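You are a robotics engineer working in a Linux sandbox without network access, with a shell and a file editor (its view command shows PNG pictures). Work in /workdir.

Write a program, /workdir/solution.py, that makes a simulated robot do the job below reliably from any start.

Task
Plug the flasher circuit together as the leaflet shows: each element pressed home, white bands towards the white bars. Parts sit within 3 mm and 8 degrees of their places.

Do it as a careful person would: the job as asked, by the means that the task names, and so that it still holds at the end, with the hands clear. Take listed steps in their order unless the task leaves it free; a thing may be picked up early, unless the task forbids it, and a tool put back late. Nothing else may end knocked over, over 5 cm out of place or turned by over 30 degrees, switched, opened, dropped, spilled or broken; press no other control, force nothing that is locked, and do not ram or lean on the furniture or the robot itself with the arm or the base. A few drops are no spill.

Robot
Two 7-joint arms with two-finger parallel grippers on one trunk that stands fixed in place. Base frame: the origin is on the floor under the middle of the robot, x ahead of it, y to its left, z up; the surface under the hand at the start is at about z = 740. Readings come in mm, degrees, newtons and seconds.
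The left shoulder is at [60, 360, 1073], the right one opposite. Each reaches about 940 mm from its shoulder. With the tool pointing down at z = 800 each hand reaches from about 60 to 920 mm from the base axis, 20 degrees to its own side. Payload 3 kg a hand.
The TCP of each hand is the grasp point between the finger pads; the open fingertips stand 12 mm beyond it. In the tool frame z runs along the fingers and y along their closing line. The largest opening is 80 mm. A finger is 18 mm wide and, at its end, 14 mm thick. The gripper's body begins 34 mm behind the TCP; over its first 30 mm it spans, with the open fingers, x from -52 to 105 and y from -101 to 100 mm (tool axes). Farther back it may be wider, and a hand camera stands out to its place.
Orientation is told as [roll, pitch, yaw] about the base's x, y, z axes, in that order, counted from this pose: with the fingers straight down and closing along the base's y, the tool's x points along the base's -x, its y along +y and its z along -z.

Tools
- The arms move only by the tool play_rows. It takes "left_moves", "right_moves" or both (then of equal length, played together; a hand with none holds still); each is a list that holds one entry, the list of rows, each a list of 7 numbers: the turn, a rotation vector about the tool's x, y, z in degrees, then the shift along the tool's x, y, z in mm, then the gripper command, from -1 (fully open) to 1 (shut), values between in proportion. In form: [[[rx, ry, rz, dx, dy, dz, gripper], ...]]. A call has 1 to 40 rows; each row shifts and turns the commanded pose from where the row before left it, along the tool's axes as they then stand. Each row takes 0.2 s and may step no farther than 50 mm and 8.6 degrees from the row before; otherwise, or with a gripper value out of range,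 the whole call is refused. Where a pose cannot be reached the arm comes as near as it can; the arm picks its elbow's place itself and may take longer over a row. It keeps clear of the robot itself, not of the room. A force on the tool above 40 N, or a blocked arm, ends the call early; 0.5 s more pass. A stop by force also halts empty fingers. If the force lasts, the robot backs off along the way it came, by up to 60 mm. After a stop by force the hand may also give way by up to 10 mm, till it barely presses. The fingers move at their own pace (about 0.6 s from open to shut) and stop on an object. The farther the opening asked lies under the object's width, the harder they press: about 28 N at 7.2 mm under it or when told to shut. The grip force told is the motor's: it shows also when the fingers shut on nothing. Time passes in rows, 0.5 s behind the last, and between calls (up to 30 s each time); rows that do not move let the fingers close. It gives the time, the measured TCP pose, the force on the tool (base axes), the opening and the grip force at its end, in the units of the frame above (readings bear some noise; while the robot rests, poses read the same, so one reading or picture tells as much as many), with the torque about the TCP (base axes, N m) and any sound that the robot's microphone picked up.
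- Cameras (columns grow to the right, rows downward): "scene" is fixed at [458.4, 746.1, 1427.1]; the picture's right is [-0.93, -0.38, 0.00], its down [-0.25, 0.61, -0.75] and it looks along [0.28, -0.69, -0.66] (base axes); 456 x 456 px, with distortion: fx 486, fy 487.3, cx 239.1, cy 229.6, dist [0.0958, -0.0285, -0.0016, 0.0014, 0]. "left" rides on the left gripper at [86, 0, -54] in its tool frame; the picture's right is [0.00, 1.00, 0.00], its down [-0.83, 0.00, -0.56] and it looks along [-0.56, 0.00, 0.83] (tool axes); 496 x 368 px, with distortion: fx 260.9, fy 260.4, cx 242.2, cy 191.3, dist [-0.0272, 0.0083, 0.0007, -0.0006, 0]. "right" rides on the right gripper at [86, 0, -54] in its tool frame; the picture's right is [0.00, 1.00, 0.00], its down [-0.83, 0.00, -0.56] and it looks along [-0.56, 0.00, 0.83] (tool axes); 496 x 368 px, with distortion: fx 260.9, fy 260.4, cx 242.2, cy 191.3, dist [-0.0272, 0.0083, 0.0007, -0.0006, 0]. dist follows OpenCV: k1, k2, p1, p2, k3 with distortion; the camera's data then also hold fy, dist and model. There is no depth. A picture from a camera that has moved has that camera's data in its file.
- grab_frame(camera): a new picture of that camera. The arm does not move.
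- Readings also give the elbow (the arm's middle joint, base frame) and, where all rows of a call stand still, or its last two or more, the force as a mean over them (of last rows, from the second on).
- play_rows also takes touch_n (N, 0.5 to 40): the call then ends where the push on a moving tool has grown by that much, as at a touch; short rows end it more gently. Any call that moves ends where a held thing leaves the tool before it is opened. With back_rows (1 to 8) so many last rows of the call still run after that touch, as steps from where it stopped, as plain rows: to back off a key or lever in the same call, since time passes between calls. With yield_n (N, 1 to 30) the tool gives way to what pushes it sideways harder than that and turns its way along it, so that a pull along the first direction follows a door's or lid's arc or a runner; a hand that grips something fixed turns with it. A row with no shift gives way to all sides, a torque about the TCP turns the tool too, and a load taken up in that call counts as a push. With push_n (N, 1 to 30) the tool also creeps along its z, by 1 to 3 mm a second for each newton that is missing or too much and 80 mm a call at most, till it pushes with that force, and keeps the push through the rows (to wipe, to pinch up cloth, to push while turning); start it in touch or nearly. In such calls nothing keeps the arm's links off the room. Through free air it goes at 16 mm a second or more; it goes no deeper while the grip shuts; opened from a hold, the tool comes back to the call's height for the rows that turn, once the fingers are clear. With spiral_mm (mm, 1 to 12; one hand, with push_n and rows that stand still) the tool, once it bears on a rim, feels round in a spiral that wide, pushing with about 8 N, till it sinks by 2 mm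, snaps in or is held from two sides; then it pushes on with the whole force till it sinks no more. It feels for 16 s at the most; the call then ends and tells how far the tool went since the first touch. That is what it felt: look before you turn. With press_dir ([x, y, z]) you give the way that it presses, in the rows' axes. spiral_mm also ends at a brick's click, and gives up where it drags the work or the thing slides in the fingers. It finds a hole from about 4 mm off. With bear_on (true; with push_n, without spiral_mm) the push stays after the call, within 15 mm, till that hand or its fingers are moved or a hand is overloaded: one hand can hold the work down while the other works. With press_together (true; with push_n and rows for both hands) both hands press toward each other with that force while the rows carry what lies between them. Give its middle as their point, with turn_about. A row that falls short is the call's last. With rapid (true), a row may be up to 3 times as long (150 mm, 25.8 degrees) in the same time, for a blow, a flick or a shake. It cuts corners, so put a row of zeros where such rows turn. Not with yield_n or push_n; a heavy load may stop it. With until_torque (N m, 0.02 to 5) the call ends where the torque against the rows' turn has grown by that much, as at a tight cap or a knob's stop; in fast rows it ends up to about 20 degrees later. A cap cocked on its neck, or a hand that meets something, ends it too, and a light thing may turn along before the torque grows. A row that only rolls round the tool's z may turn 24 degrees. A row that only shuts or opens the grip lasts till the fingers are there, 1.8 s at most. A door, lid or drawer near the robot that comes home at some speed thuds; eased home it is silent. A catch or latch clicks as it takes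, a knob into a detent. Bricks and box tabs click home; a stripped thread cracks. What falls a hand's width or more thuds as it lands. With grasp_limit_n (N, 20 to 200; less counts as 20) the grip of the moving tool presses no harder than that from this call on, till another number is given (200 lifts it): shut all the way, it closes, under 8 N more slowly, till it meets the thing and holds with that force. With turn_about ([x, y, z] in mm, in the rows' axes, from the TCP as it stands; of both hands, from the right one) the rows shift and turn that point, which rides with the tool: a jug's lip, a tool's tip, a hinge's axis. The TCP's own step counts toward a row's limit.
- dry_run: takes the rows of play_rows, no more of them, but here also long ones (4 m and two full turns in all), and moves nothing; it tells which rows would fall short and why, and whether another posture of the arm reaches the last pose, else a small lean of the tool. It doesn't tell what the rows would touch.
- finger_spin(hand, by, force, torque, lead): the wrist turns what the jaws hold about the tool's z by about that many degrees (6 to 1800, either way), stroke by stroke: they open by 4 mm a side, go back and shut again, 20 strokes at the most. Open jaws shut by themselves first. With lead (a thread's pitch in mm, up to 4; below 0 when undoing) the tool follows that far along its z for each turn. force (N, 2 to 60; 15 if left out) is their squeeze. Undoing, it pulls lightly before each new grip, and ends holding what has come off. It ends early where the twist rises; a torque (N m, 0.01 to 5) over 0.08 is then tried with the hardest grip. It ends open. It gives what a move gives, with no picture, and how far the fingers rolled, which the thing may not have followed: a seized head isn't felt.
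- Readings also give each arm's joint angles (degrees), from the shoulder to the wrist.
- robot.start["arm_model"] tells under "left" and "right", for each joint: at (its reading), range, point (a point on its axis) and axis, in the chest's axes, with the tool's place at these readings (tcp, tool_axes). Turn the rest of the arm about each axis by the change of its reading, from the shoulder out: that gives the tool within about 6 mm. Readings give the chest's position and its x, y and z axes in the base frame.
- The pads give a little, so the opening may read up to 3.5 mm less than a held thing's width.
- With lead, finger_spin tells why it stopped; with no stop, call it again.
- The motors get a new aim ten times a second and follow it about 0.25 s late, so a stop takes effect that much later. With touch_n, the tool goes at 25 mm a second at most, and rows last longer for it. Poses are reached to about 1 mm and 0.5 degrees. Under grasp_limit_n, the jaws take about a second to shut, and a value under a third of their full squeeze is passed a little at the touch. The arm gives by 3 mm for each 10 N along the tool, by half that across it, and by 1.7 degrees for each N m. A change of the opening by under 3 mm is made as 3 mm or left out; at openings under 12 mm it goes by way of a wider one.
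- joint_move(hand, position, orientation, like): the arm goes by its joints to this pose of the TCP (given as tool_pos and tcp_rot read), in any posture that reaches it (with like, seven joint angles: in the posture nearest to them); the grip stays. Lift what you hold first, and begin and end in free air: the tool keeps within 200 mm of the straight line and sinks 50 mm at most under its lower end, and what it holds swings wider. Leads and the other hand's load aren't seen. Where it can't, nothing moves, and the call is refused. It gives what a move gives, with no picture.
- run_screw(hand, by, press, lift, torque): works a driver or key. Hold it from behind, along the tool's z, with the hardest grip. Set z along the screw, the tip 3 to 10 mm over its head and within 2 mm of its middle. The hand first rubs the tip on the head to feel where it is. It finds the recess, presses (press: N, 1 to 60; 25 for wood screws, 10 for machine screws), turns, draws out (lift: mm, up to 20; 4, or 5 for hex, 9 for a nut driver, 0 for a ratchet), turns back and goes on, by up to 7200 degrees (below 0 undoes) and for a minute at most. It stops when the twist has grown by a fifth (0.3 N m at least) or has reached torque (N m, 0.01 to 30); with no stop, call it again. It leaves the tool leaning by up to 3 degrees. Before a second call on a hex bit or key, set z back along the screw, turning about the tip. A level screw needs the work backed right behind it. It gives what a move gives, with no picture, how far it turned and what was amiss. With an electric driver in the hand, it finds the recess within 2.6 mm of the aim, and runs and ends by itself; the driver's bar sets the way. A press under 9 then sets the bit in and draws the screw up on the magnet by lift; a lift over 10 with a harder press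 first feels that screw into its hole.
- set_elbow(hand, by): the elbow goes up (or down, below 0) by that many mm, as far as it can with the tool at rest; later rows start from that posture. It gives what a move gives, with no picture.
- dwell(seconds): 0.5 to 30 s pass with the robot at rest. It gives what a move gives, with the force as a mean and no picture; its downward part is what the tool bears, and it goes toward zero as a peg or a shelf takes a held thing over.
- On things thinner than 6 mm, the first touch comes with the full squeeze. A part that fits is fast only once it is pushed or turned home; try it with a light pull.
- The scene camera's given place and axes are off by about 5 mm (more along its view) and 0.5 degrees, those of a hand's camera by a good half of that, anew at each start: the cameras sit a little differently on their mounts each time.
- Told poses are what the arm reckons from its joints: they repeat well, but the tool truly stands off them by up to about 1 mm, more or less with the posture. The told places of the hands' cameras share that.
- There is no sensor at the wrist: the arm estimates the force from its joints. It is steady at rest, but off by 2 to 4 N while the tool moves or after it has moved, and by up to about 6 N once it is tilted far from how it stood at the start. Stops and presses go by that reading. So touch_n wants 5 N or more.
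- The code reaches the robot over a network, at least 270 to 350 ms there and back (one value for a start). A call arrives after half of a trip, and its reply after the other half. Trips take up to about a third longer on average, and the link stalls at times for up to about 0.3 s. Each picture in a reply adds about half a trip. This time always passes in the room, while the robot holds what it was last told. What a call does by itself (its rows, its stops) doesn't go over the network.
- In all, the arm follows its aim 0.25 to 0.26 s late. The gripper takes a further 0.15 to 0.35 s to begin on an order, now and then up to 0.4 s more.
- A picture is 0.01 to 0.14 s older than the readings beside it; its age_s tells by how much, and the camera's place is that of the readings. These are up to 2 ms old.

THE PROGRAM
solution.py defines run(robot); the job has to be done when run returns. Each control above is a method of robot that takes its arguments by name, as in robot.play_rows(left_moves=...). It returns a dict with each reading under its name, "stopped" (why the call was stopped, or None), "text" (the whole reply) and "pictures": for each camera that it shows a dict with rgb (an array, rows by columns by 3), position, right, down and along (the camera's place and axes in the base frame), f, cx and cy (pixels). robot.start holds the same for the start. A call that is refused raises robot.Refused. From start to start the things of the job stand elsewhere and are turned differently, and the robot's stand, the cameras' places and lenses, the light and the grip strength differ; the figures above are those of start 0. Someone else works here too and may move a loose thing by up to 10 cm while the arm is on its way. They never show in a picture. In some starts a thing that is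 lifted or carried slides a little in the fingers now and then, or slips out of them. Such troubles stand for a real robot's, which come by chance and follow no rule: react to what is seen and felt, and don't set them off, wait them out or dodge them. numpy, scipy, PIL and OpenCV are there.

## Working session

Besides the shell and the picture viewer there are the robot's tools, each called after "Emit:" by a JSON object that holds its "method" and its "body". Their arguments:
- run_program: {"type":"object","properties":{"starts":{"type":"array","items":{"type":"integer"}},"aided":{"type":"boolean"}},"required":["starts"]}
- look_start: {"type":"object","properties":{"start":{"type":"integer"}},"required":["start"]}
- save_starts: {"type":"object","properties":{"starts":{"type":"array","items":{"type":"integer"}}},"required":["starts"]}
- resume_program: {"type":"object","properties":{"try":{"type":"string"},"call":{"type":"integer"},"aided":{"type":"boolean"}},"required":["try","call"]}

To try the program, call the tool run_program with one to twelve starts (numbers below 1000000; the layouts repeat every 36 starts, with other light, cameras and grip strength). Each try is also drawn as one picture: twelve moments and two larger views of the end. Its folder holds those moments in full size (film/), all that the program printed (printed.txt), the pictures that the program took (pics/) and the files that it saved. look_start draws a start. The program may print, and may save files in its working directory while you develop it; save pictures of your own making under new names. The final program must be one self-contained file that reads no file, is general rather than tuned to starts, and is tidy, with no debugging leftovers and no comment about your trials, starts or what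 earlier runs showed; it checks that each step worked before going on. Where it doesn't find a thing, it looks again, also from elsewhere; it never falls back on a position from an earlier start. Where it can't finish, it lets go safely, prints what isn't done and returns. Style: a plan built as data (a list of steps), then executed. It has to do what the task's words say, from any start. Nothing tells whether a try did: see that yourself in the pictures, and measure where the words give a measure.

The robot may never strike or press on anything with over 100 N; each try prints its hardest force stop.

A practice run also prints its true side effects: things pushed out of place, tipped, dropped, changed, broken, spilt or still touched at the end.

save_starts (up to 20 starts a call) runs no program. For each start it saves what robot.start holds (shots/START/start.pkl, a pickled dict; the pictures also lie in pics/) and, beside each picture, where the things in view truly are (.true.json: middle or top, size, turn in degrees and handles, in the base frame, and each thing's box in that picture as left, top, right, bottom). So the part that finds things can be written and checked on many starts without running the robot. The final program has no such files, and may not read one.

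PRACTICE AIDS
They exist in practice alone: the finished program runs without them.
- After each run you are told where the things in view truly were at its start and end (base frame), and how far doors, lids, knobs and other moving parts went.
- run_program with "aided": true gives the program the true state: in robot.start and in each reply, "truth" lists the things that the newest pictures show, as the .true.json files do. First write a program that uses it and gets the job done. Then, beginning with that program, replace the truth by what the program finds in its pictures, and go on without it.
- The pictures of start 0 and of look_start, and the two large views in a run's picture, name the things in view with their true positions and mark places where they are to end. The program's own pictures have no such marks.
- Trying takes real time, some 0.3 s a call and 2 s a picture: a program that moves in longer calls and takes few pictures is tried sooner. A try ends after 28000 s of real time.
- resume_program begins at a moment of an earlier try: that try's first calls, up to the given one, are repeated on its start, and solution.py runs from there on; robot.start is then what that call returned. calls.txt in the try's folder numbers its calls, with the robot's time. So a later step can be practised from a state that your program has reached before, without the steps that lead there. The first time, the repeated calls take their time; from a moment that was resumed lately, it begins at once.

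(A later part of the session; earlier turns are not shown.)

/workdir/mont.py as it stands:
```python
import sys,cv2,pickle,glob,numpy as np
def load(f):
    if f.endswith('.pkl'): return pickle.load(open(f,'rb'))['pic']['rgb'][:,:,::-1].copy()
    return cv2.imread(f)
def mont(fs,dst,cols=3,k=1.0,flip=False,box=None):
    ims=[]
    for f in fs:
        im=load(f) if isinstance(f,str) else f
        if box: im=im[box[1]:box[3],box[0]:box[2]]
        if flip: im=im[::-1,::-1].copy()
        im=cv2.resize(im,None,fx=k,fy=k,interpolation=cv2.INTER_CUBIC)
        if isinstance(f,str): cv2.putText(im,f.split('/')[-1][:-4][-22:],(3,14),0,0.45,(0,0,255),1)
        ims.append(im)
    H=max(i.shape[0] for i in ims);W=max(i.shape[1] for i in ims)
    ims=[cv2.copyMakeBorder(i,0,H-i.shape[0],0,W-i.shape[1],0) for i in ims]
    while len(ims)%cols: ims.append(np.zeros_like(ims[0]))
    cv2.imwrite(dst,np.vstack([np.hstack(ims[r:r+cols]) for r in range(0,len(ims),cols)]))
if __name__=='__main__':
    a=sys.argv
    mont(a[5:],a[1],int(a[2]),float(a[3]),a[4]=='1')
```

```bash
cd /workdir; ls; wc -l src/*.py *.py; cat src/10_base.py src/15_kit.py
```

```text
__pycache__
ba0.py
bd0.py
col.pkl
collect.py
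dev.py
geo.py
kin0.py
lib0.py
mont.py
parts0.pkl
parts1.pkl
parts10.pkl
parts11.pkl
parts13.pkl
parts14.pkl
parts15.pkl
parts19.pkl
parts2.pkl
parts25.pkl
parts3.pkl
parts30.pkl
parts31.pkl
parts34.pkl
parts4.pkl
parts5.pkl
pics
rows0.pkl
rows13.pkl
runs
shots
solution.py
src
start0
t.py
t_ba.py
t_fit.py
t_off.py
t_plan.py
t_pro.py
t_rows.py
t_search.py
t_see.py
up.py
v
  255 src/10_base.py
   94 src/15_kit.py
   94 src/20_board.py
  381 src/30_sight.py
  250 src/40_plan.py
   38 ba0.py
   19 bd0.py
   46 collect.py
   73 dev.py
   30 geo.py
   15 kin0.py
   57 lib0.py
   20 mont.py
   46 solution.py
    7 t.py
   25 t_ba.py
   21 t_fit.py
    9 t_off.py
   22 t_plan.py
   18 t_pro.py
   10 t_rows.py
   10 t_search.py
   11 t_see.py
    8 up.py
 1559 total
"""Plugs the flasher circuit together in the leaflet's order.

The hand cameras are calibrated on the board's sockets, every element is found by fitting its
shape to several pictures, and a small planner chooses how to bring it upright into the hand
that reaches its place: directly, from hand to hand, or by way of the free table.
Lengths are in mm; poses are 4 x 4 matrices in the base frame.
"""
from dataclasses import dataclass, replace
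from functools import cache
from itertools import product

import cv2
import numpy as np
from scipy.optimize import least_squares
from scipy.spatial.transform import Rotation

# ---------------------------------------------------------------- poses

X, Y, Z = np.eye(3)
DOWN = np.diag([-1.0, 1.0, -1.0])


class Trouble(Exception):
    """A step did not go as it should."""


def pose(rot=None, at=(0, 0, 0)):
    out = np.eye(4)
    if rot is not None:
        out[:3, :3] = rot
    out[:3, 3] = at
    return out


def shift(*at):
    return pose(None, np.ravel(at))


def turn(axis, degrees):
    return pose(Rotation.from_rotvec(np.asarray(axis) * degrees, degrees=True).as_matrix())


def nudge(step):
    """The pose for a shift (mm) and a rotation vector (degrees)."""
    return pose(cv2.Rodrigues(np.radians(step[3:6]))[0], step[:3])


def difference(a, b):
    """The step, in a's axes, that leads from pose a to pose b."""
    d = inv(a) @ b
    return np.r_[d[:3, 3], Rotation.from_matrix(d[:3, :3]).as_rotvec(degrees=True)]


def inv(T):
    return np.linalg.inv(T)


def apply(T, points):
    return points @ T[..., :3, :3].swapaxes(-1, -2) + (T[..., None, :3, 3] if T.ndim > 2 else T[:3, 3])


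def unit(v):
    return v / (np.linalg.norm(v, axis=-1, keepdims=True) + 1e-12)


def tool_pose(at, rpy):
    return pose(Rotation.from_euler("xyz", rpy, degrees=True).as_matrix() @ DOWN, at)


def norm(v):
    return np.linalg.norm(v, axis=-1)


# ---------------------------------------------------------------- boxes
# A box is the 4 x 4 matrix that maps the cube from -1 to 1 onto it.

CORNERS = np.array([[i, j, k] for i in (-1, 1) for j in (-1, 1) for k in (-1, 1)], float)


def box(*spans):
    """The box with these (from, to) spans in x, y and z; one number spans both ways."""
    spans = np.array([(-s, s) if np.isscalar(s) else s for s in spans], float)
    return pose(np.diag(np.ptp(spans, axis=1) / 2), spans.mean(1))


def gaps(a, b):
    """How far boxes a and b (broadcast against each other) are apart at least; below 0 they overlap."""
    a, b = np.broadcast_arrays(a, b)
    sides_a, sides_b = a[..., :3, :3].swapaxes(-1, -2), b[..., :3, :3].swapaxes(-1, -2)
    both = np.concatenate([sides_a, sides_b], -2)
    crossed = np.cross(sides_a[..., :, None, :], sides_b[..., None, :, :]).reshape(*a.shape[:-2], 9, 3)
    axes = unit(np.concatenate([both, crossed + 1e-6 * sides_a[..., [0] * 9, :]], -2))
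    apart = abs(axes @ (a[..., :3, 3:] - b[..., :3, 3:]))[..., 0]
    return (apart - abs(axes @ both.swapaxes(-1, -2)).sum(-1)).max(-1)


def clearance(poses, shape, obstacles, enough=10.0):
    """How far the shape (some boxes) stays from the obstacles in each of these poses, up to enough."""
    moved, out = poses[:, None] @ shape, np.full(len(poses), enough)
    if not moved.size:
        return out
    middle, reach = moved[..., :3, 3], abs(moved[..., :3, :3]).sum(-1)
    low, high = middle - reach - enough, middle + reach + enough
    lowest, highest = low.min((0, 1)), high.max((0, 1))
    for obstacle in obstacles:
        centre, size = obstacle[:3, 3], abs(obstacle[:3, :3]).sum(-1)
        if (lowest < centre + size).all() and (highest > centre - size).all():
            n, m = np.nonzero(((low < centre + size) & (high > centre - size)).all(-1))
            np.minimum.at(out, n, gaps(moved[n, m], obstacle))
    return out


def cast(origin, rays, boxes):
    """For each ray the distance to the first box that it meets, and that box's index (-1: none)."""
    depth, index = np.full(rays.shape[:-1], 1e4, np.float32), np.full(rays.shape[:-1], -1)
    flat = np.moveaxis(rays, -1, 0).astype(np.float32)
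    for k, back in enumerate(inv(boxes).astype(np.float32)):
        near, far = np.float32(0), depth
        for start, row in zip(apply(back, np.float32(origin)), back[:3, :3]):
            pace = 1 / (np.tensordot(row, flat, 1) + np.float32(1e-12))
            near, far = np.maximum(near, -start * pace - abs(pace)), np.minimum(far, -start * pace + abs(pace))
        hit = near < far
        depth[hit], index[hit] = near[hit], k
    return depth, index


# ---------------------------------------------------------------- the arms' kinematics

class Chain:
    """An arm's joints, from the model that the robot gives. Works on many postures at once."""

    def __init__(self, start, side):
        model = start["arm_model"][side]
        chest = pose(np.array(start["chest axes"]).T, start["chest position"])
        self.zero = np.radians(model["at"])
        self.low, self.high = np.radians(model["range"]).T
        self.axes = unit(np.array(model["axis"]) @ chest[:3, :3].T)
        self.points = apply(chest, np.array(model["point"]))
        self.tool = chest @ pose(Rotation.from_matrix(np.array(model["tool_axes"]).T).as_matrix(), model["tcp"])
        self.cross = np.array([np.cross(np.eye(3), a) for a in self.axes])
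        self.sense = np.sign(self.axes[0, 2])

    def forward(self, q):
        """Tool poses, joint axes and joint places."""
        rot, at, axes, points = np.tile(np.eye(3), (len(q), 1, 1)), np.zeros((len(q), 3)), [], []
        for j, K in enumerate(self.cross):
            angle = (q[:, j] - self.zero[j])[:, None, None]
            points.append(rot @ self.points[j] + at)
            axes.append(rot @ self.axes[j])
            rot = rot @ (np.eye(3) + np.sin(angle) * K + (1 - np.cos(angle)) * (K @ K))
            at = points[-1] - rot @ self.points[j]
        T = np.tile(np.eye(4), (len(q), 1, 1))
        T[:, :3, :3], T[:, :3, 3] = rot, at
        return T @ self.tool, np.stack(axes, 1), np.stack(points, 1)

    def follow(self, q, goals, rounds=8, ease=0.0):
        """Goes from postures q to the goals by least joint motion; ease relaxes the elbow too."""
        low, high = self.low + np.radians([4, 4, 4, 27, 4, 6, 4]), self.high - np.radians([4, 4, 4, 16, 4, 4, 4])
        for k in range(rounds + 1):
            T, axes, points = self.forward(q)
            spin = Rotation.from_matrix(goals[:, :3, :3] @ T[:, :3, :3].swapaxes(1, 2)).as_rotvec()
            error = np.c_[(goals[:, :3, 3] - T[:, :3, 3]) / 300, spin]
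            if k == rounds:
                return q, norm(error) < 0.002
            J = np.concatenate([np.cross(axes, T[:, None, :3, 3] - points) / 300, axes], 2)
            pull = np.zeros_like(q)
            if k < rounds - 6:
                edge = np.clip(low + 0.35 - q, 0, None) - np.clip(q - high + 0.35, 0, None)
                pull = ease * (2 * edge * [1, 1, 1, 0, 1, 1, 1] - q * [0, 0, 0.6, 0, 0.1, 0, 0])
            want = error - np.einsum("nji,nj->ni", J, pull)
            gain = np.linalg.solve(J.swapaxes(1, 2) @ J + 1e-4 * np.eye(6), want[..., None])
            step = (J @ gain)[..., 0] + pull
            step /= np.maximum(1, abs(step).max(1, keepdims=True) / 0.35)
            q = np.clip(q + step, low, high)

    def solve(self, goals):
        """An easy posture for each goal, and its strain (inf where it is out of reach)."""
        goals = np.asarray(goals).reshape(-1, 4, 4)
        if not len(goals):
            return np.zeros((0, 7)), np.zeros(0)
        out = goals[:, :3, 3] - 150 * goals[:, :3, 2] - self.points[0]
        q = np.tile(np.radians([0.0, 25, 0, 110, 0, 55, 0]), (len(goals), 1))
        q[:, 0] = self.sense * np.arctan2(out[:, 1], out[:, 0])
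        rest = self.forward(q)[0][:, :3, :3].swapaxes(1, 2) @ goals[:, :3, :3]
        q[:, 6] = np.arctan2(rest[:, 1, 0] - rest[:, 0, 1], rest[:, 0, 0] + rest[:, 1, 1])
        q[:, 6] *= np.sign(self.axes[6] @ self.tool[:3, 2])
        middle = (self.low[6] + self.high[6]) / 2
        q[:, 6] = (q[:, 6] - middle + np.pi) % (2 * np.pi) - np.pi + middle
        other = q.copy()
        other[:, 6] -= 2 * np.pi * np.sign(q[:, 6] - middle)
        q, reached = self.follow(np.clip(np.r_[q, other], self.low, self.high), np.r_[goals, goals], 30, 0.5)
        strain = np.where(reached, self.strain(q), np.inf).reshape(2, -1)
        best = strain.argmin(0) * len(goals) + np.arange(len(goals))
        return q[best], strain.ravel()[best]

    def balls(self, q):
        """Balls (middles and radii) that fill the arm from the elbow to the flange."""
        T, _, points = self.forward(q)
        forearm = [points[:, 3] + share * (points[:, 5] - points[:, 3]) for share in (0, 0.25, 0.5, 0.75, 1)]
        wrist = [T[:, :3, 3] - back * T[:, :3, 2] for back in (215, 170, 125)]
        return np.stack(forearm + wrist, 1), np.array([80, 70, 70, 75, 65, 58, 58, 55])

    def room(self, q, obstacles):
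        """How far the arm stays from these boxes in each posture."""
        middles, radii = self.balls(q)
        half = norm(obstacles[:, :3, :3].swapaxes(1, 2))
        local = apply(inv(obstacles), middles.reshape(-1, 3)) * half[:, None]
        return (norm(np.maximum(abs(local) - half[:, None], 0)).min(0).reshape(middles.shape[:2]) - radii).min(1)

    def strain(self, q):
        room = np.degrees(np.minimum(q - self.low - np.radians([0, 0, 0, 24, 0, 0, 0]), self.high - q))
        return (np.clip(1 - room / 30, 0, None) ** 2).sum(1) + 0.1 * q[:, 2] ** 2


# ---------------------------------------------------------------- pictures

MOUNT = pose(np.array([[0, 1, 0], [-0.8276, 0, -0.5613], [-0.5613, 0, 0.8276]]).T, (86, 0, -54))


class View:
    """A picture, freed of distortion, with the camera's pose as told and as calibrated."""

    def __init__(self, picture):
        self.focal = np.array([picture["f"], picture.get("fy", picture["f"])], float)
        self.centre = np.array([picture["cx"], picture["cy"]], float)
        self.size = np.array(np.shape(picture["rgb"])[1::-1])
        K = np.r_[np.c_[np.diag(self.focal), self.centre], [Z]]
        maps = cv2.initUndistortRectifyMap(K, np.array(picture.get("dist", np.zeros(5)), float), None, K,
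                                           tuple(map(int, self.size)), cv2.CV_32FC1)
        self.rgb = cv2.remap(np.ascontiguousarray(picture["rgb"], np.uint8), *maps, cv2.INTER_CUBIC,
                             borderMode=cv2.BORDER_REPLICATE)
        self.camera = pose(np.array([picture[k] for k in ("right", "down", "along")]).T, picture["position"])
        self.tool = None
        self.hands = np.zeros((0, 4, 4))

    def project(self, points, camera=None):
        camera = self.camera if camera is None else camera
        local = (points - camera[:3, 3]) @ camera[:3, :3]
        return local[..., :2] / np.maximum(local[..., 2:], 1.0) * self.focal + self.centre

    def rays(self, pixels):
        flat = (pixels - self.centre) / self.focal
        return unit(flat @ self.camera[:3, :2].T + self.camera[:3, 2])

    def inside(self, pixels, border=2):
        return ((pixels >= border) & (pixels <= self.size - 1 - border)).all(-1)


def sample(image, pixels, mode=cv2.INTER_LINEAR):
    """The image's values at pixel places of any shape."""
    flat = pixels.reshape(-1, 2).astype(np.float32)
    count = len(flat)
    flat = np.r_[flat, np.zeros((-count % 512, 2), np.float32)].reshape(-1, 512, 2)
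    values = cv2.remap(image, flat, None, mode, borderMode=cv2.BORDER_REPLICATE)
    return values.reshape(-1, *image.shape[2:])[:count].reshape(pixels.shape[:-1] + image.shape[2:])


# ---------------------------------------------------------------- the gripper

SIDES = ("left", "right")
OTHER = dict(zip(SIDES, SIDES[::-1]))
FINGER = np.array([box(9, (0, 15), (-10, 12)), box(10, (0, 19), (-22, -10)), box(11, (0, 26), (-36, -22))])
PALM = np.array([box(21, 104, (-60, -33)), box(32, 104, (-100, -60)), box((-55, -28), 19, (-84, -42)),
                 box((20, 80), 13, (-100, -60)), shift(90, 0, -66) @ turn(Y, -31) @ box(14, 14, 19)])


def fingers(gap):
    """Both fingers in the tool's frame, for one opening or several."""
    one = FINGER + np.multiply.outer(gap, np.outer([0, 0.5, 0, 0], [0, 0, 0, 1]))[..., None, :, :]
    return np.concatenate([one, np.diag([-1.0, -1, 1, 1]) @ one], -3)


def gripper(gap, stroke=0.0):
    """The whole hand, or the room that it needs to come so far along its fingers."""
    both = fingers(gap)
    boxes = np.concatenate([both, np.broadcast_to(PALM, (*both.shape[:-3], *PALM.shape))], -3)
    boxes[..., :-1, 2, 2] += stroke / 2
    boxes[..., :-1, 2, 3] -= stroke / 2
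    return boxes


# ---------------------------------------------------------------- the kit

PIN = 13.0


@dataclass(frozen=True, eq=False)
class Kind:
    """An element's looks. Its frame lies in the body's middle: x towards the band, z away from the pins."""
    name: str
    colour: tuple
    cap: tuple = (0, 0, 0)
    banded: bool = False
    size: tuple = (36, 18, 18)
    pins: tuple = (-9.5, 9.5)

    @property
    def half(self):
        return np.array(self.size) / 2

    @property
    def body(self):
        return box(*self.half)

    @property
    def boxes(self):
        top = self.half[2]
        cap = [box(self.cap[0] / 2, self.cap[1] / 2, (top, top + self.cap[2]))] if self.cap[2] else []
        return np.array([self.body, box(11.5, 2, (-top - PIN, -top))] + cap)


LINK = Kind("link", (230, 228, 223), (20, 2, 0), size=(31, 12, 18))
YELLOW = Kind("yellow resistor", (240, 199, 76), (20, 4, 4))
ORANGE = Kind("orange resistor", (238, 142, 66), (20, 4, 4))
CAPACITOR = Kind("capacitor", (74, 117, 203), (18, 7, 9))
TRANSISTOR = Kind("transistor", (65, 65, 64), (8, 8, 7), True, pins=(-9.5, 0, 9.5))
RED = Kind("red lamp", (205, 72, 64), (8, 8, 10), True)
GREEN = Kind("green lamp", (86, 180, 105), (8, 8, 10), True)
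KEY = Kind("key", (72, 157, 153), (11, 11, 7))
FUSE = Kind("fuse", (168, 174, 176), (20, 5, 5))
SUPPLY = Kind("supply", (113, 80, 146), banded=True, size=(54, 28, 20))
DIODE = Kind("diode", (137, 95, 69), (20, 4, 4), True)

# The leaflet's steps: what goes where on the board (x ahead, y to the left), and which way its band points.
LEAFLET = [
    (LINK, 80, -45, 90), (LINK, -78, -45, 90),
    (YELLOW, 48, 25, 0), (YELLOW, 48, -115, 0),
    (ORANGE, 48, -22, 0), (ORANGE, 48, -68, 0),
    (CAPACITOR, -22, -10, 90), (CAPACITOR, -22, -80, 90),
    (TRANSISTOR, -54, 25, 0), (TRANSISTOR, -54, -115, 0),
    (RED, 2, 25, 0), (GREEN, 2, -115, 0),
    (KEY, 78, 70, 90), (FUSE, 48, 112, 0),
    (SUPPLY, -14, 112, 0), (DIODE, -78, 70, 90),
]
KINDS = list(dict.fromkeys(kind for kind, *_ in LEAFLET))
SOCKETS = np.array([apply(shift(x, y, 0) @ turn(Z, yaw), pin * X) for kind, x, y, yaw in LEAFLET for pin in kind.pins])

# What stands round the board, in the board's frame (its origin is the middle of its top).
BOARD_TOP, TABLE, MAT = 770.0, -30.0, -24.0
SURROUNDINGS = [
    ("table", box((-700, 700), 1200, (-130, TABLE))),
    ("mat", box((-150, 170), 340, (-130, MAT))),
    ("board", box(98, 140, (-130, 0))),
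    *[("rail", box((-126.5, 153.5), (y + d - 3, y + d + 3), (-60, -10))) for y in (-275, -200, 200, 275) for d in (-5.5, 5.5)],
    ("leaflet", shift(182, 0, TABLE) @ turn(Y, 25) @ box((0, 10), 209, (0, 325))),
    ("leaflet", box((215, 330), 209, (TABLE, 30))),
    ("cloth", box((-150, 95), (368, 700), (TABLE, -2))),
    ("tray", box((-152, 133), (-620, -371), (TABLE, 42))),
]
```

```bash
cd /workdir; cat src/20_board.py; cat dev.py; cat t_plan.py
```

```text
# ---------------------------------------------------------------- the board

def ring_kernel(step):
    r = step * np.hypot(*np.mgrid[-round(7 / step):round(7 / step) + 1, -round(7 / step):round(7 / step) + 1])
    ring, rest = (r > 2.6) & (r < 4.2), (r < 2) | ((r > 5) & (r < 6))
    return cv2.GaussianBlur(np.float32(ring / ring.sum() - rest / rest.sum()), (0, 0), 0.4 / step)


def flatten(view, plane, xs, ys):
    """How bright the view shows a grid on a plane (on a log scale), and where it shows it at all."""
    pixels = view.project(apply(plane, np.stack(np.meshgrid(xs, ys, [0.0], indexing="ij"), -1)[:, :, 0]))
    return np.log(sample(view.rgb.min(2).astype(np.float32), pixels) + 10), view.inside(pixels)


def find_board(views):
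    """The board's pose to a few mm from its pattern of bright rings, or None."""
    plane, step = shift(0, 0, BOARD_TOP), 2.0
    xs, ys = np.arange(300, 1100, step), np.arange(-500, 500, step)
    spots = []
    for view in views:
        bright, seen = flatten(view, plane, xs, ys)
        spots.append(np.clip(cv2.GaussianBlur(bright, (0, 0), 1.5) - cv2.GaussianBlur(bright, (0, 0), 3.5), -0.1, 0.2) * seen)
    best, margin = (0.12, None), 80
    for yaw in range(-12, 13, 2):
        cells = np.round(apply(turn(Z, yaw), SOCKETS)[:, :2] / step).astype(int) + margin
        votes = [sum(s[i:i - 2 * margin, j:j - 2 * margin] for i, j in cells) / len(cells) for s in spots]
        votes = cv2.GaussianBlur(sum(cv2.dilate(v, np.ones((5, 5))) for v in votes), (0, 0), 2)
        i, j = np.unravel_index(votes.argmax(), votes.shape)
        if votes[i, j] > best[0]:
            best = votes[i, j], shift(xs[i + margin], ys[j + margin], BOARD_TOP) @ turn(Z, yaw)
    return best[1]


def find_rings(view, board, reach=12.0):
    """Which of the board's sockets the view shows, and at which pixels."""
    step = 0.4
    xs, ys = np.arange(-112, 112, step), np.arange(-150, 150, step)
    bright, seen = flatten(view, board, xs, ys)
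    score = cv2.filter2D(bright, -1, ring_kernel(step)) * cv2.erode(np.uint8(seen), np.ones((31, 31)))
    peak = (score == cv2.dilate(score, np.ones((15, 15)))) & (score > 0.4)
    i, j = np.nonzero(peak[1:-1, 1:-1])
    i, j = i + 1, j + 1
    if len(i) < 3:
        return np.zeros(0, int), np.zeros((0, 2))
    offset = [0.5 * (a - b) / (a + b - 2 * score[i, j] - 1e-9)
              for a, b in ((score[i - 1, j], score[i + 1, j]), (score[i, j - 1], score[i, j + 1]))]
    found = np.c_[xs[i] + step * offset[0], ys[j] + step * offset[1]]
    shifts = (found[:, None] - SOCKETS[:, :2]).reshape(-1, 2)
    shifts = np.r_[shifts[norm(shifts) < reach], np.zeros((1, 2))]
    misses = norm(found[:, None, None] - SOCKETS[:, None, :2] - shifts).min(0)
    expected = SOCKETS[:, :2] + shifts[np.exp(-(misses / 3) ** 2).sum(0).argmax()]
    for limit in (3.5, 2.5, 1.5):
        distance = norm(found[:, None] - expected)
        which = np.flatnonzero(distance.min(0) < limit)
        points = found[distance.argmin(0)[which]]
        if len(which) >= 8:
            basis = np.c_[SOCKETS[:, :2], np.full(len(SOCKETS), 100.0)]
            expected += basis @ np.linalg.solve(basis[which].T @ basis[which] + 50 * np.eye(3), basis[which].T @ (points - expected[which]))
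    return which, view.project(apply(board, np.c_[points, np.zeros(len(points))]))


def register(view, board, which, pixels, slack=(0.6, 0.15)):
    """The camera pose that puts the sockets on the rings seen, not far from the one expected."""
    points, spread = apply(board, SOCKETS[which]), np.repeat(slack, 3)

    def misses(step):
        return np.r_[(view.project(points, view.camera @ nudge(step)) - pixels).ravel() / 0.15, step / spread]

    return view.camera @ nudge(least_squares(misses, np.zeros(6), loss="soft_l1").x)


def calibrate(shots, board):
    """From (hand, view) pairs of the board: its pose, and each hand's camera mount and offset."""
    seen = []
    for side, view in shots:
        which, pixels = find_rings(view, board)
        if len(which) >= 16:
            seen.append((SIDES.index(side), view.tool, register(view, board, which, pixels, (20, 3))))
    if min(sum(k == hand for k, _, _ in seen) for hand in (0, 1)) < 3:
        raise Trouble("too few clear pictures of the board")

    def unpack(x):
        return (board @ nudge(np.r_[x[:3], 0, 0, x[3]]), [MOUNT @ nudge(m) for m in x[4:16].reshape(2, 6)],
                x[16:].reshape(2, 3))

    def misses(x):
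        better, mounts, offsets = unpack(x)
        steps = [difference(shift(offsets[k]) @ tool @ mounts[k], better @ inv(board) @ camera) for k, tool, camera in seen]
        return np.r_[(steps / np.repeat([0.25, 0.06], 3)).ravel(), x[2] / 1.0, x[4:16] / ([2, 2, 5, 0.5, 0.5, 0.5] * 2), x[16:] / 0.5]

    better, mounts, offsets = unpack(least_squares(misses, np.zeros(22), loss="soft_l1").x)
    return better, dict(zip(SIDES, mounts)), dict(zip(SIDES, offsets))
import glob,pickle,time,os,sys
for _f in sorted(glob.glob('/workdir/src/*.py')): exec(compile(open(_f).read(),_f,'exec'))
np.set_printoptions(precision=2,suppress=True,linewidth=200)
def dataset(s,tags=('over','cal','survey')):
    f=sorted(glob.glob(f'/workdir/runs/*_start{s}/data.pkl'))[-1]
    d=pickle.load(open(f,'rb'));st=d['start'];shots=[]
    for n in d['snaps'][:-1]:
        h=n['cam'];v=View(n['pic'])
        off=View(st['pictures'][h]).camera[:3,3]-(tool_pose(st[h+'_tool_pos'],st[h+'_tcp_rot'])@MOUNT)[:3,3]
        v.tool=shift(-off)@v.camera@inv(MOUNT);v.tag=n['tag'];v.side=h;shots.append((h,v))
    cf=f.replace('data.pkl','cal.pkl')
    if not os.path.exists(cf):
        B=find_board([v for h,v in shots[:2]])
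        pickle.dump(calibrate([x for x in shots if x[1].tag!='survey'],B),open(cf,'wb'))
    B,M,A=pickle.load(open(cf,'rb'))
    for h,v in shots: v.tool=shift(A[h])@v.tool;v.camera=v.tool@M[h];v.hands=v.tool@fingers(80.)
    return B,[v for h,v in shots if v.tag in tags],all_truth(d),st
def ortho(views,plane,xr,yr,k=2,grid=0,med=True):
    xs=np.arange(xr[1],xr[0],-1/k);ys=np.arange(yr[1],yr[0],-1/k)
    P=apply(plane,np.stack(np.meshgrid(xs,ys,[0.],indexing='ij'),-1)[:,:,0]);st=[]
    for v in views:
        px=v.project(P);im=sample(v.rgb,px,cv2.INTER_CUBIC).astype(np.float32);im[~v.inside(px)]=np.nan;st.append(im)
    import warnings;warnings.simplefilter('ignore')
    im=np.nan_to_num(np.nanmedian(st,0)).astype(np.uint8)[:,:,::-1].copy()
    if grid:
        o=im.copy()
        for x in range(int(np.ceil(xr[0]/grid))*grid,int(xr[1]),grid):
            u=int(round((xr[1]-x)*k));cv2.line(o,(0,u),(9999,u),(0,255,0),1)
        for y in range(int(np.ceil(yr[0]/grid))*grid,int(yr[1]),grid):
            u=int(round((yr[1]-y)*k));cv2.line(o,(u,0),(u,9999),(0,255,0),1)
        im=cv2.addWeighted(im,.8,o,.2,0)
        for x in range(int(np.ceil(xr[0]/grid))*grid,int(xr[1]),grid): cv2.putText(im,str(x),(0,int(round((xr[1]-x)*k))-1),0,.33,(0,0,255),1)
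        for y in range(int(np.ceil(yr[0]/grid))*grid,int(yr[1]),grid): cv2.putText(im,str(y),(int(round((yr[1]-y)*k))+1,10),0,.33,(0,0,255),1)
    return im
_C=np.array([[i,j,k] for i in(-1,1) for j in(-1,1) for k in(-1,1)],float)
_E=[(a,b) for a in range(8) for b in range(a) if abs(_C[a]-_C[b]).sum()==2]
def wire(v,boxes,centre=None,half=60,k=4,col=(0,255,0),rgb=None,text=None):
    "boxes: (pose, half sizes)"
    im=(v.rgb if rgb is None else rgb)[:,:,::-1]
    if centre is None: o=np.zeros(2);im=cv2.resize(im,None,fx=k,fy=k,interpolation=cv2.INTER_CUBIC)
    else:
        o=np.round(v.project(np.array(centre,float)))-half
        M=np.array([[k,0,-o[0]*k+(k-1)/2],[0,k,-o[1]*k+(k-1)/2]],float);im=cv2.warpAffine(np.ascontiguousarray(im),M,(int(2*half*k),int(2*half*k)),flags=cv2.INTER_CUBIC)
    raw=im.copy()
    for T in boxes:
        c=apply(inv(T),v.camera[:3,3]);h=np.ones(3)
        for a,b in _E:
            ax=[i for i in range(3) if _C[a][i]==_C[b][i]]
            if not any(c[i]*_C[a][i]>h[i] for i in ax): continue
            P=apply(T,np.linspace(_C[a]*h,_C[b]*h,12))
            if ((P-v.camera[:3,3])@v.camera[:3,2]).min()<10: continue
            p=(v.project(P)-o)*k+(k-1)/2
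            cv2.polylines(im,[np.round(p*16).astype(np.int32)],False,col,1,cv2.LINE_AA,4)
    im=cv2.addWeighted(im,.55,raw,.45,0)[::-1,::-1].copy()
    if text: cv2.putText(im,text,(2,11),0,.4,(0,0,255),1)
    return im
def bx(B,x,y,z):
    return B@shift(np.mean(x),np.mean(y),np.mean(z)),[abs(x[1]-x[0])/2,abs(y[1]-y[0])/2,abs(z[1]-z[0])/2]
from mont import mont
def best_views(V,p,n=4,border=25):
    c=[v for v in V if v.inside(v.project(p),border) and (v.project(p)[1]<270 or 150<v.project(p)[0]<340)]
    return sorted(c,key=lambda v:norm(v.camera[:3,3]-p))[:n]
STARTS=sorted(int(f.split('start')[1].split('/')[0]) for f in glob.glob('/workdir/runs/*/data.pkl'))
TN={'supply':'supply','fuse':'fuse','key':'key','diode':'diode','small':'yellow resistor','large':'orange resistor','red':'red lamp','green':'green lamp','capacitor':'capacitor','transistor':'transistor','link':'link'}
def kind_of(t):
    n=TN.get(t['name'].split()[0]);return next((k for k in KINDS if k.name==n),None)

def all_truth(d):
    out=[]
    for n in d['snaps'][::-1]+[d['start']]:
        for t in n['truth']:
            if kind_of(t) and not any(t['name']==o['name'] and norm(np.subtract(t['centre'],o['centre']))<20 for o in out): out.append(t)
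    return out
from dev import *
def load(s):
    B=pickle.load(open(sorted(glob.glob(f'runs/*_start{s}/cal.pkl'))[-1],'rb'))[0];st=pickle.load(open(f'shots/{s}/start.pkl','rb'))
    P=[Part(next(k for k in KINDS if k.name==n),T) for n,T in pickle.load(open(f'parts{s}.pkl','rb'))]
    return Planner({h:Chain(st,h) for h in SIDES},B),P
def desc(moves):
    o=[]
    for n,m in moves:
        o.append(f'{m.side[0].upper()}{m.grasp.family}' if n=='pick' else n+(f'{tilt(m.pose@m.grasp.pose):.0f}' if n=='plug' else ''))
    return ' '.join(o).replace(', ',',')
if __name__=='__main__':
  for s in map(int,sys.argv[1:]):
    pl,P=load(s);loose=list(P);out=[];t0=time.time();n={}
    for kind,x,y,yaw in LEAFLET:
        place=shift(x,y,0)@turn(Z,yaw);c=[]
        for p in loose:
            if p.kind is kind: c.append((*Errand(pl,kind,place,[o for o in P if o is not p]).route(p),p))
        if not c: continue
        cost,moves,p=min(c,key=lambda x:x[0]);key='-'.join(m for m,_ in moves[1:]) or 'NONE';n[key]=n.get(key,0)+1
        if not moves or moves[0][1].grasp.rough or cost>9.5: out.append(f'{kind.name[:6]}{apply(inv(pl.board),p.at)[:2].round()} {cost:.1f} {desc(moves)}')
        loose.remove(p);p.pose=pl.seats(kind,place)[0]
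    print(s,f'{time.time()-t0:.0f}s',n,' | '.join(out),flush=True)
```

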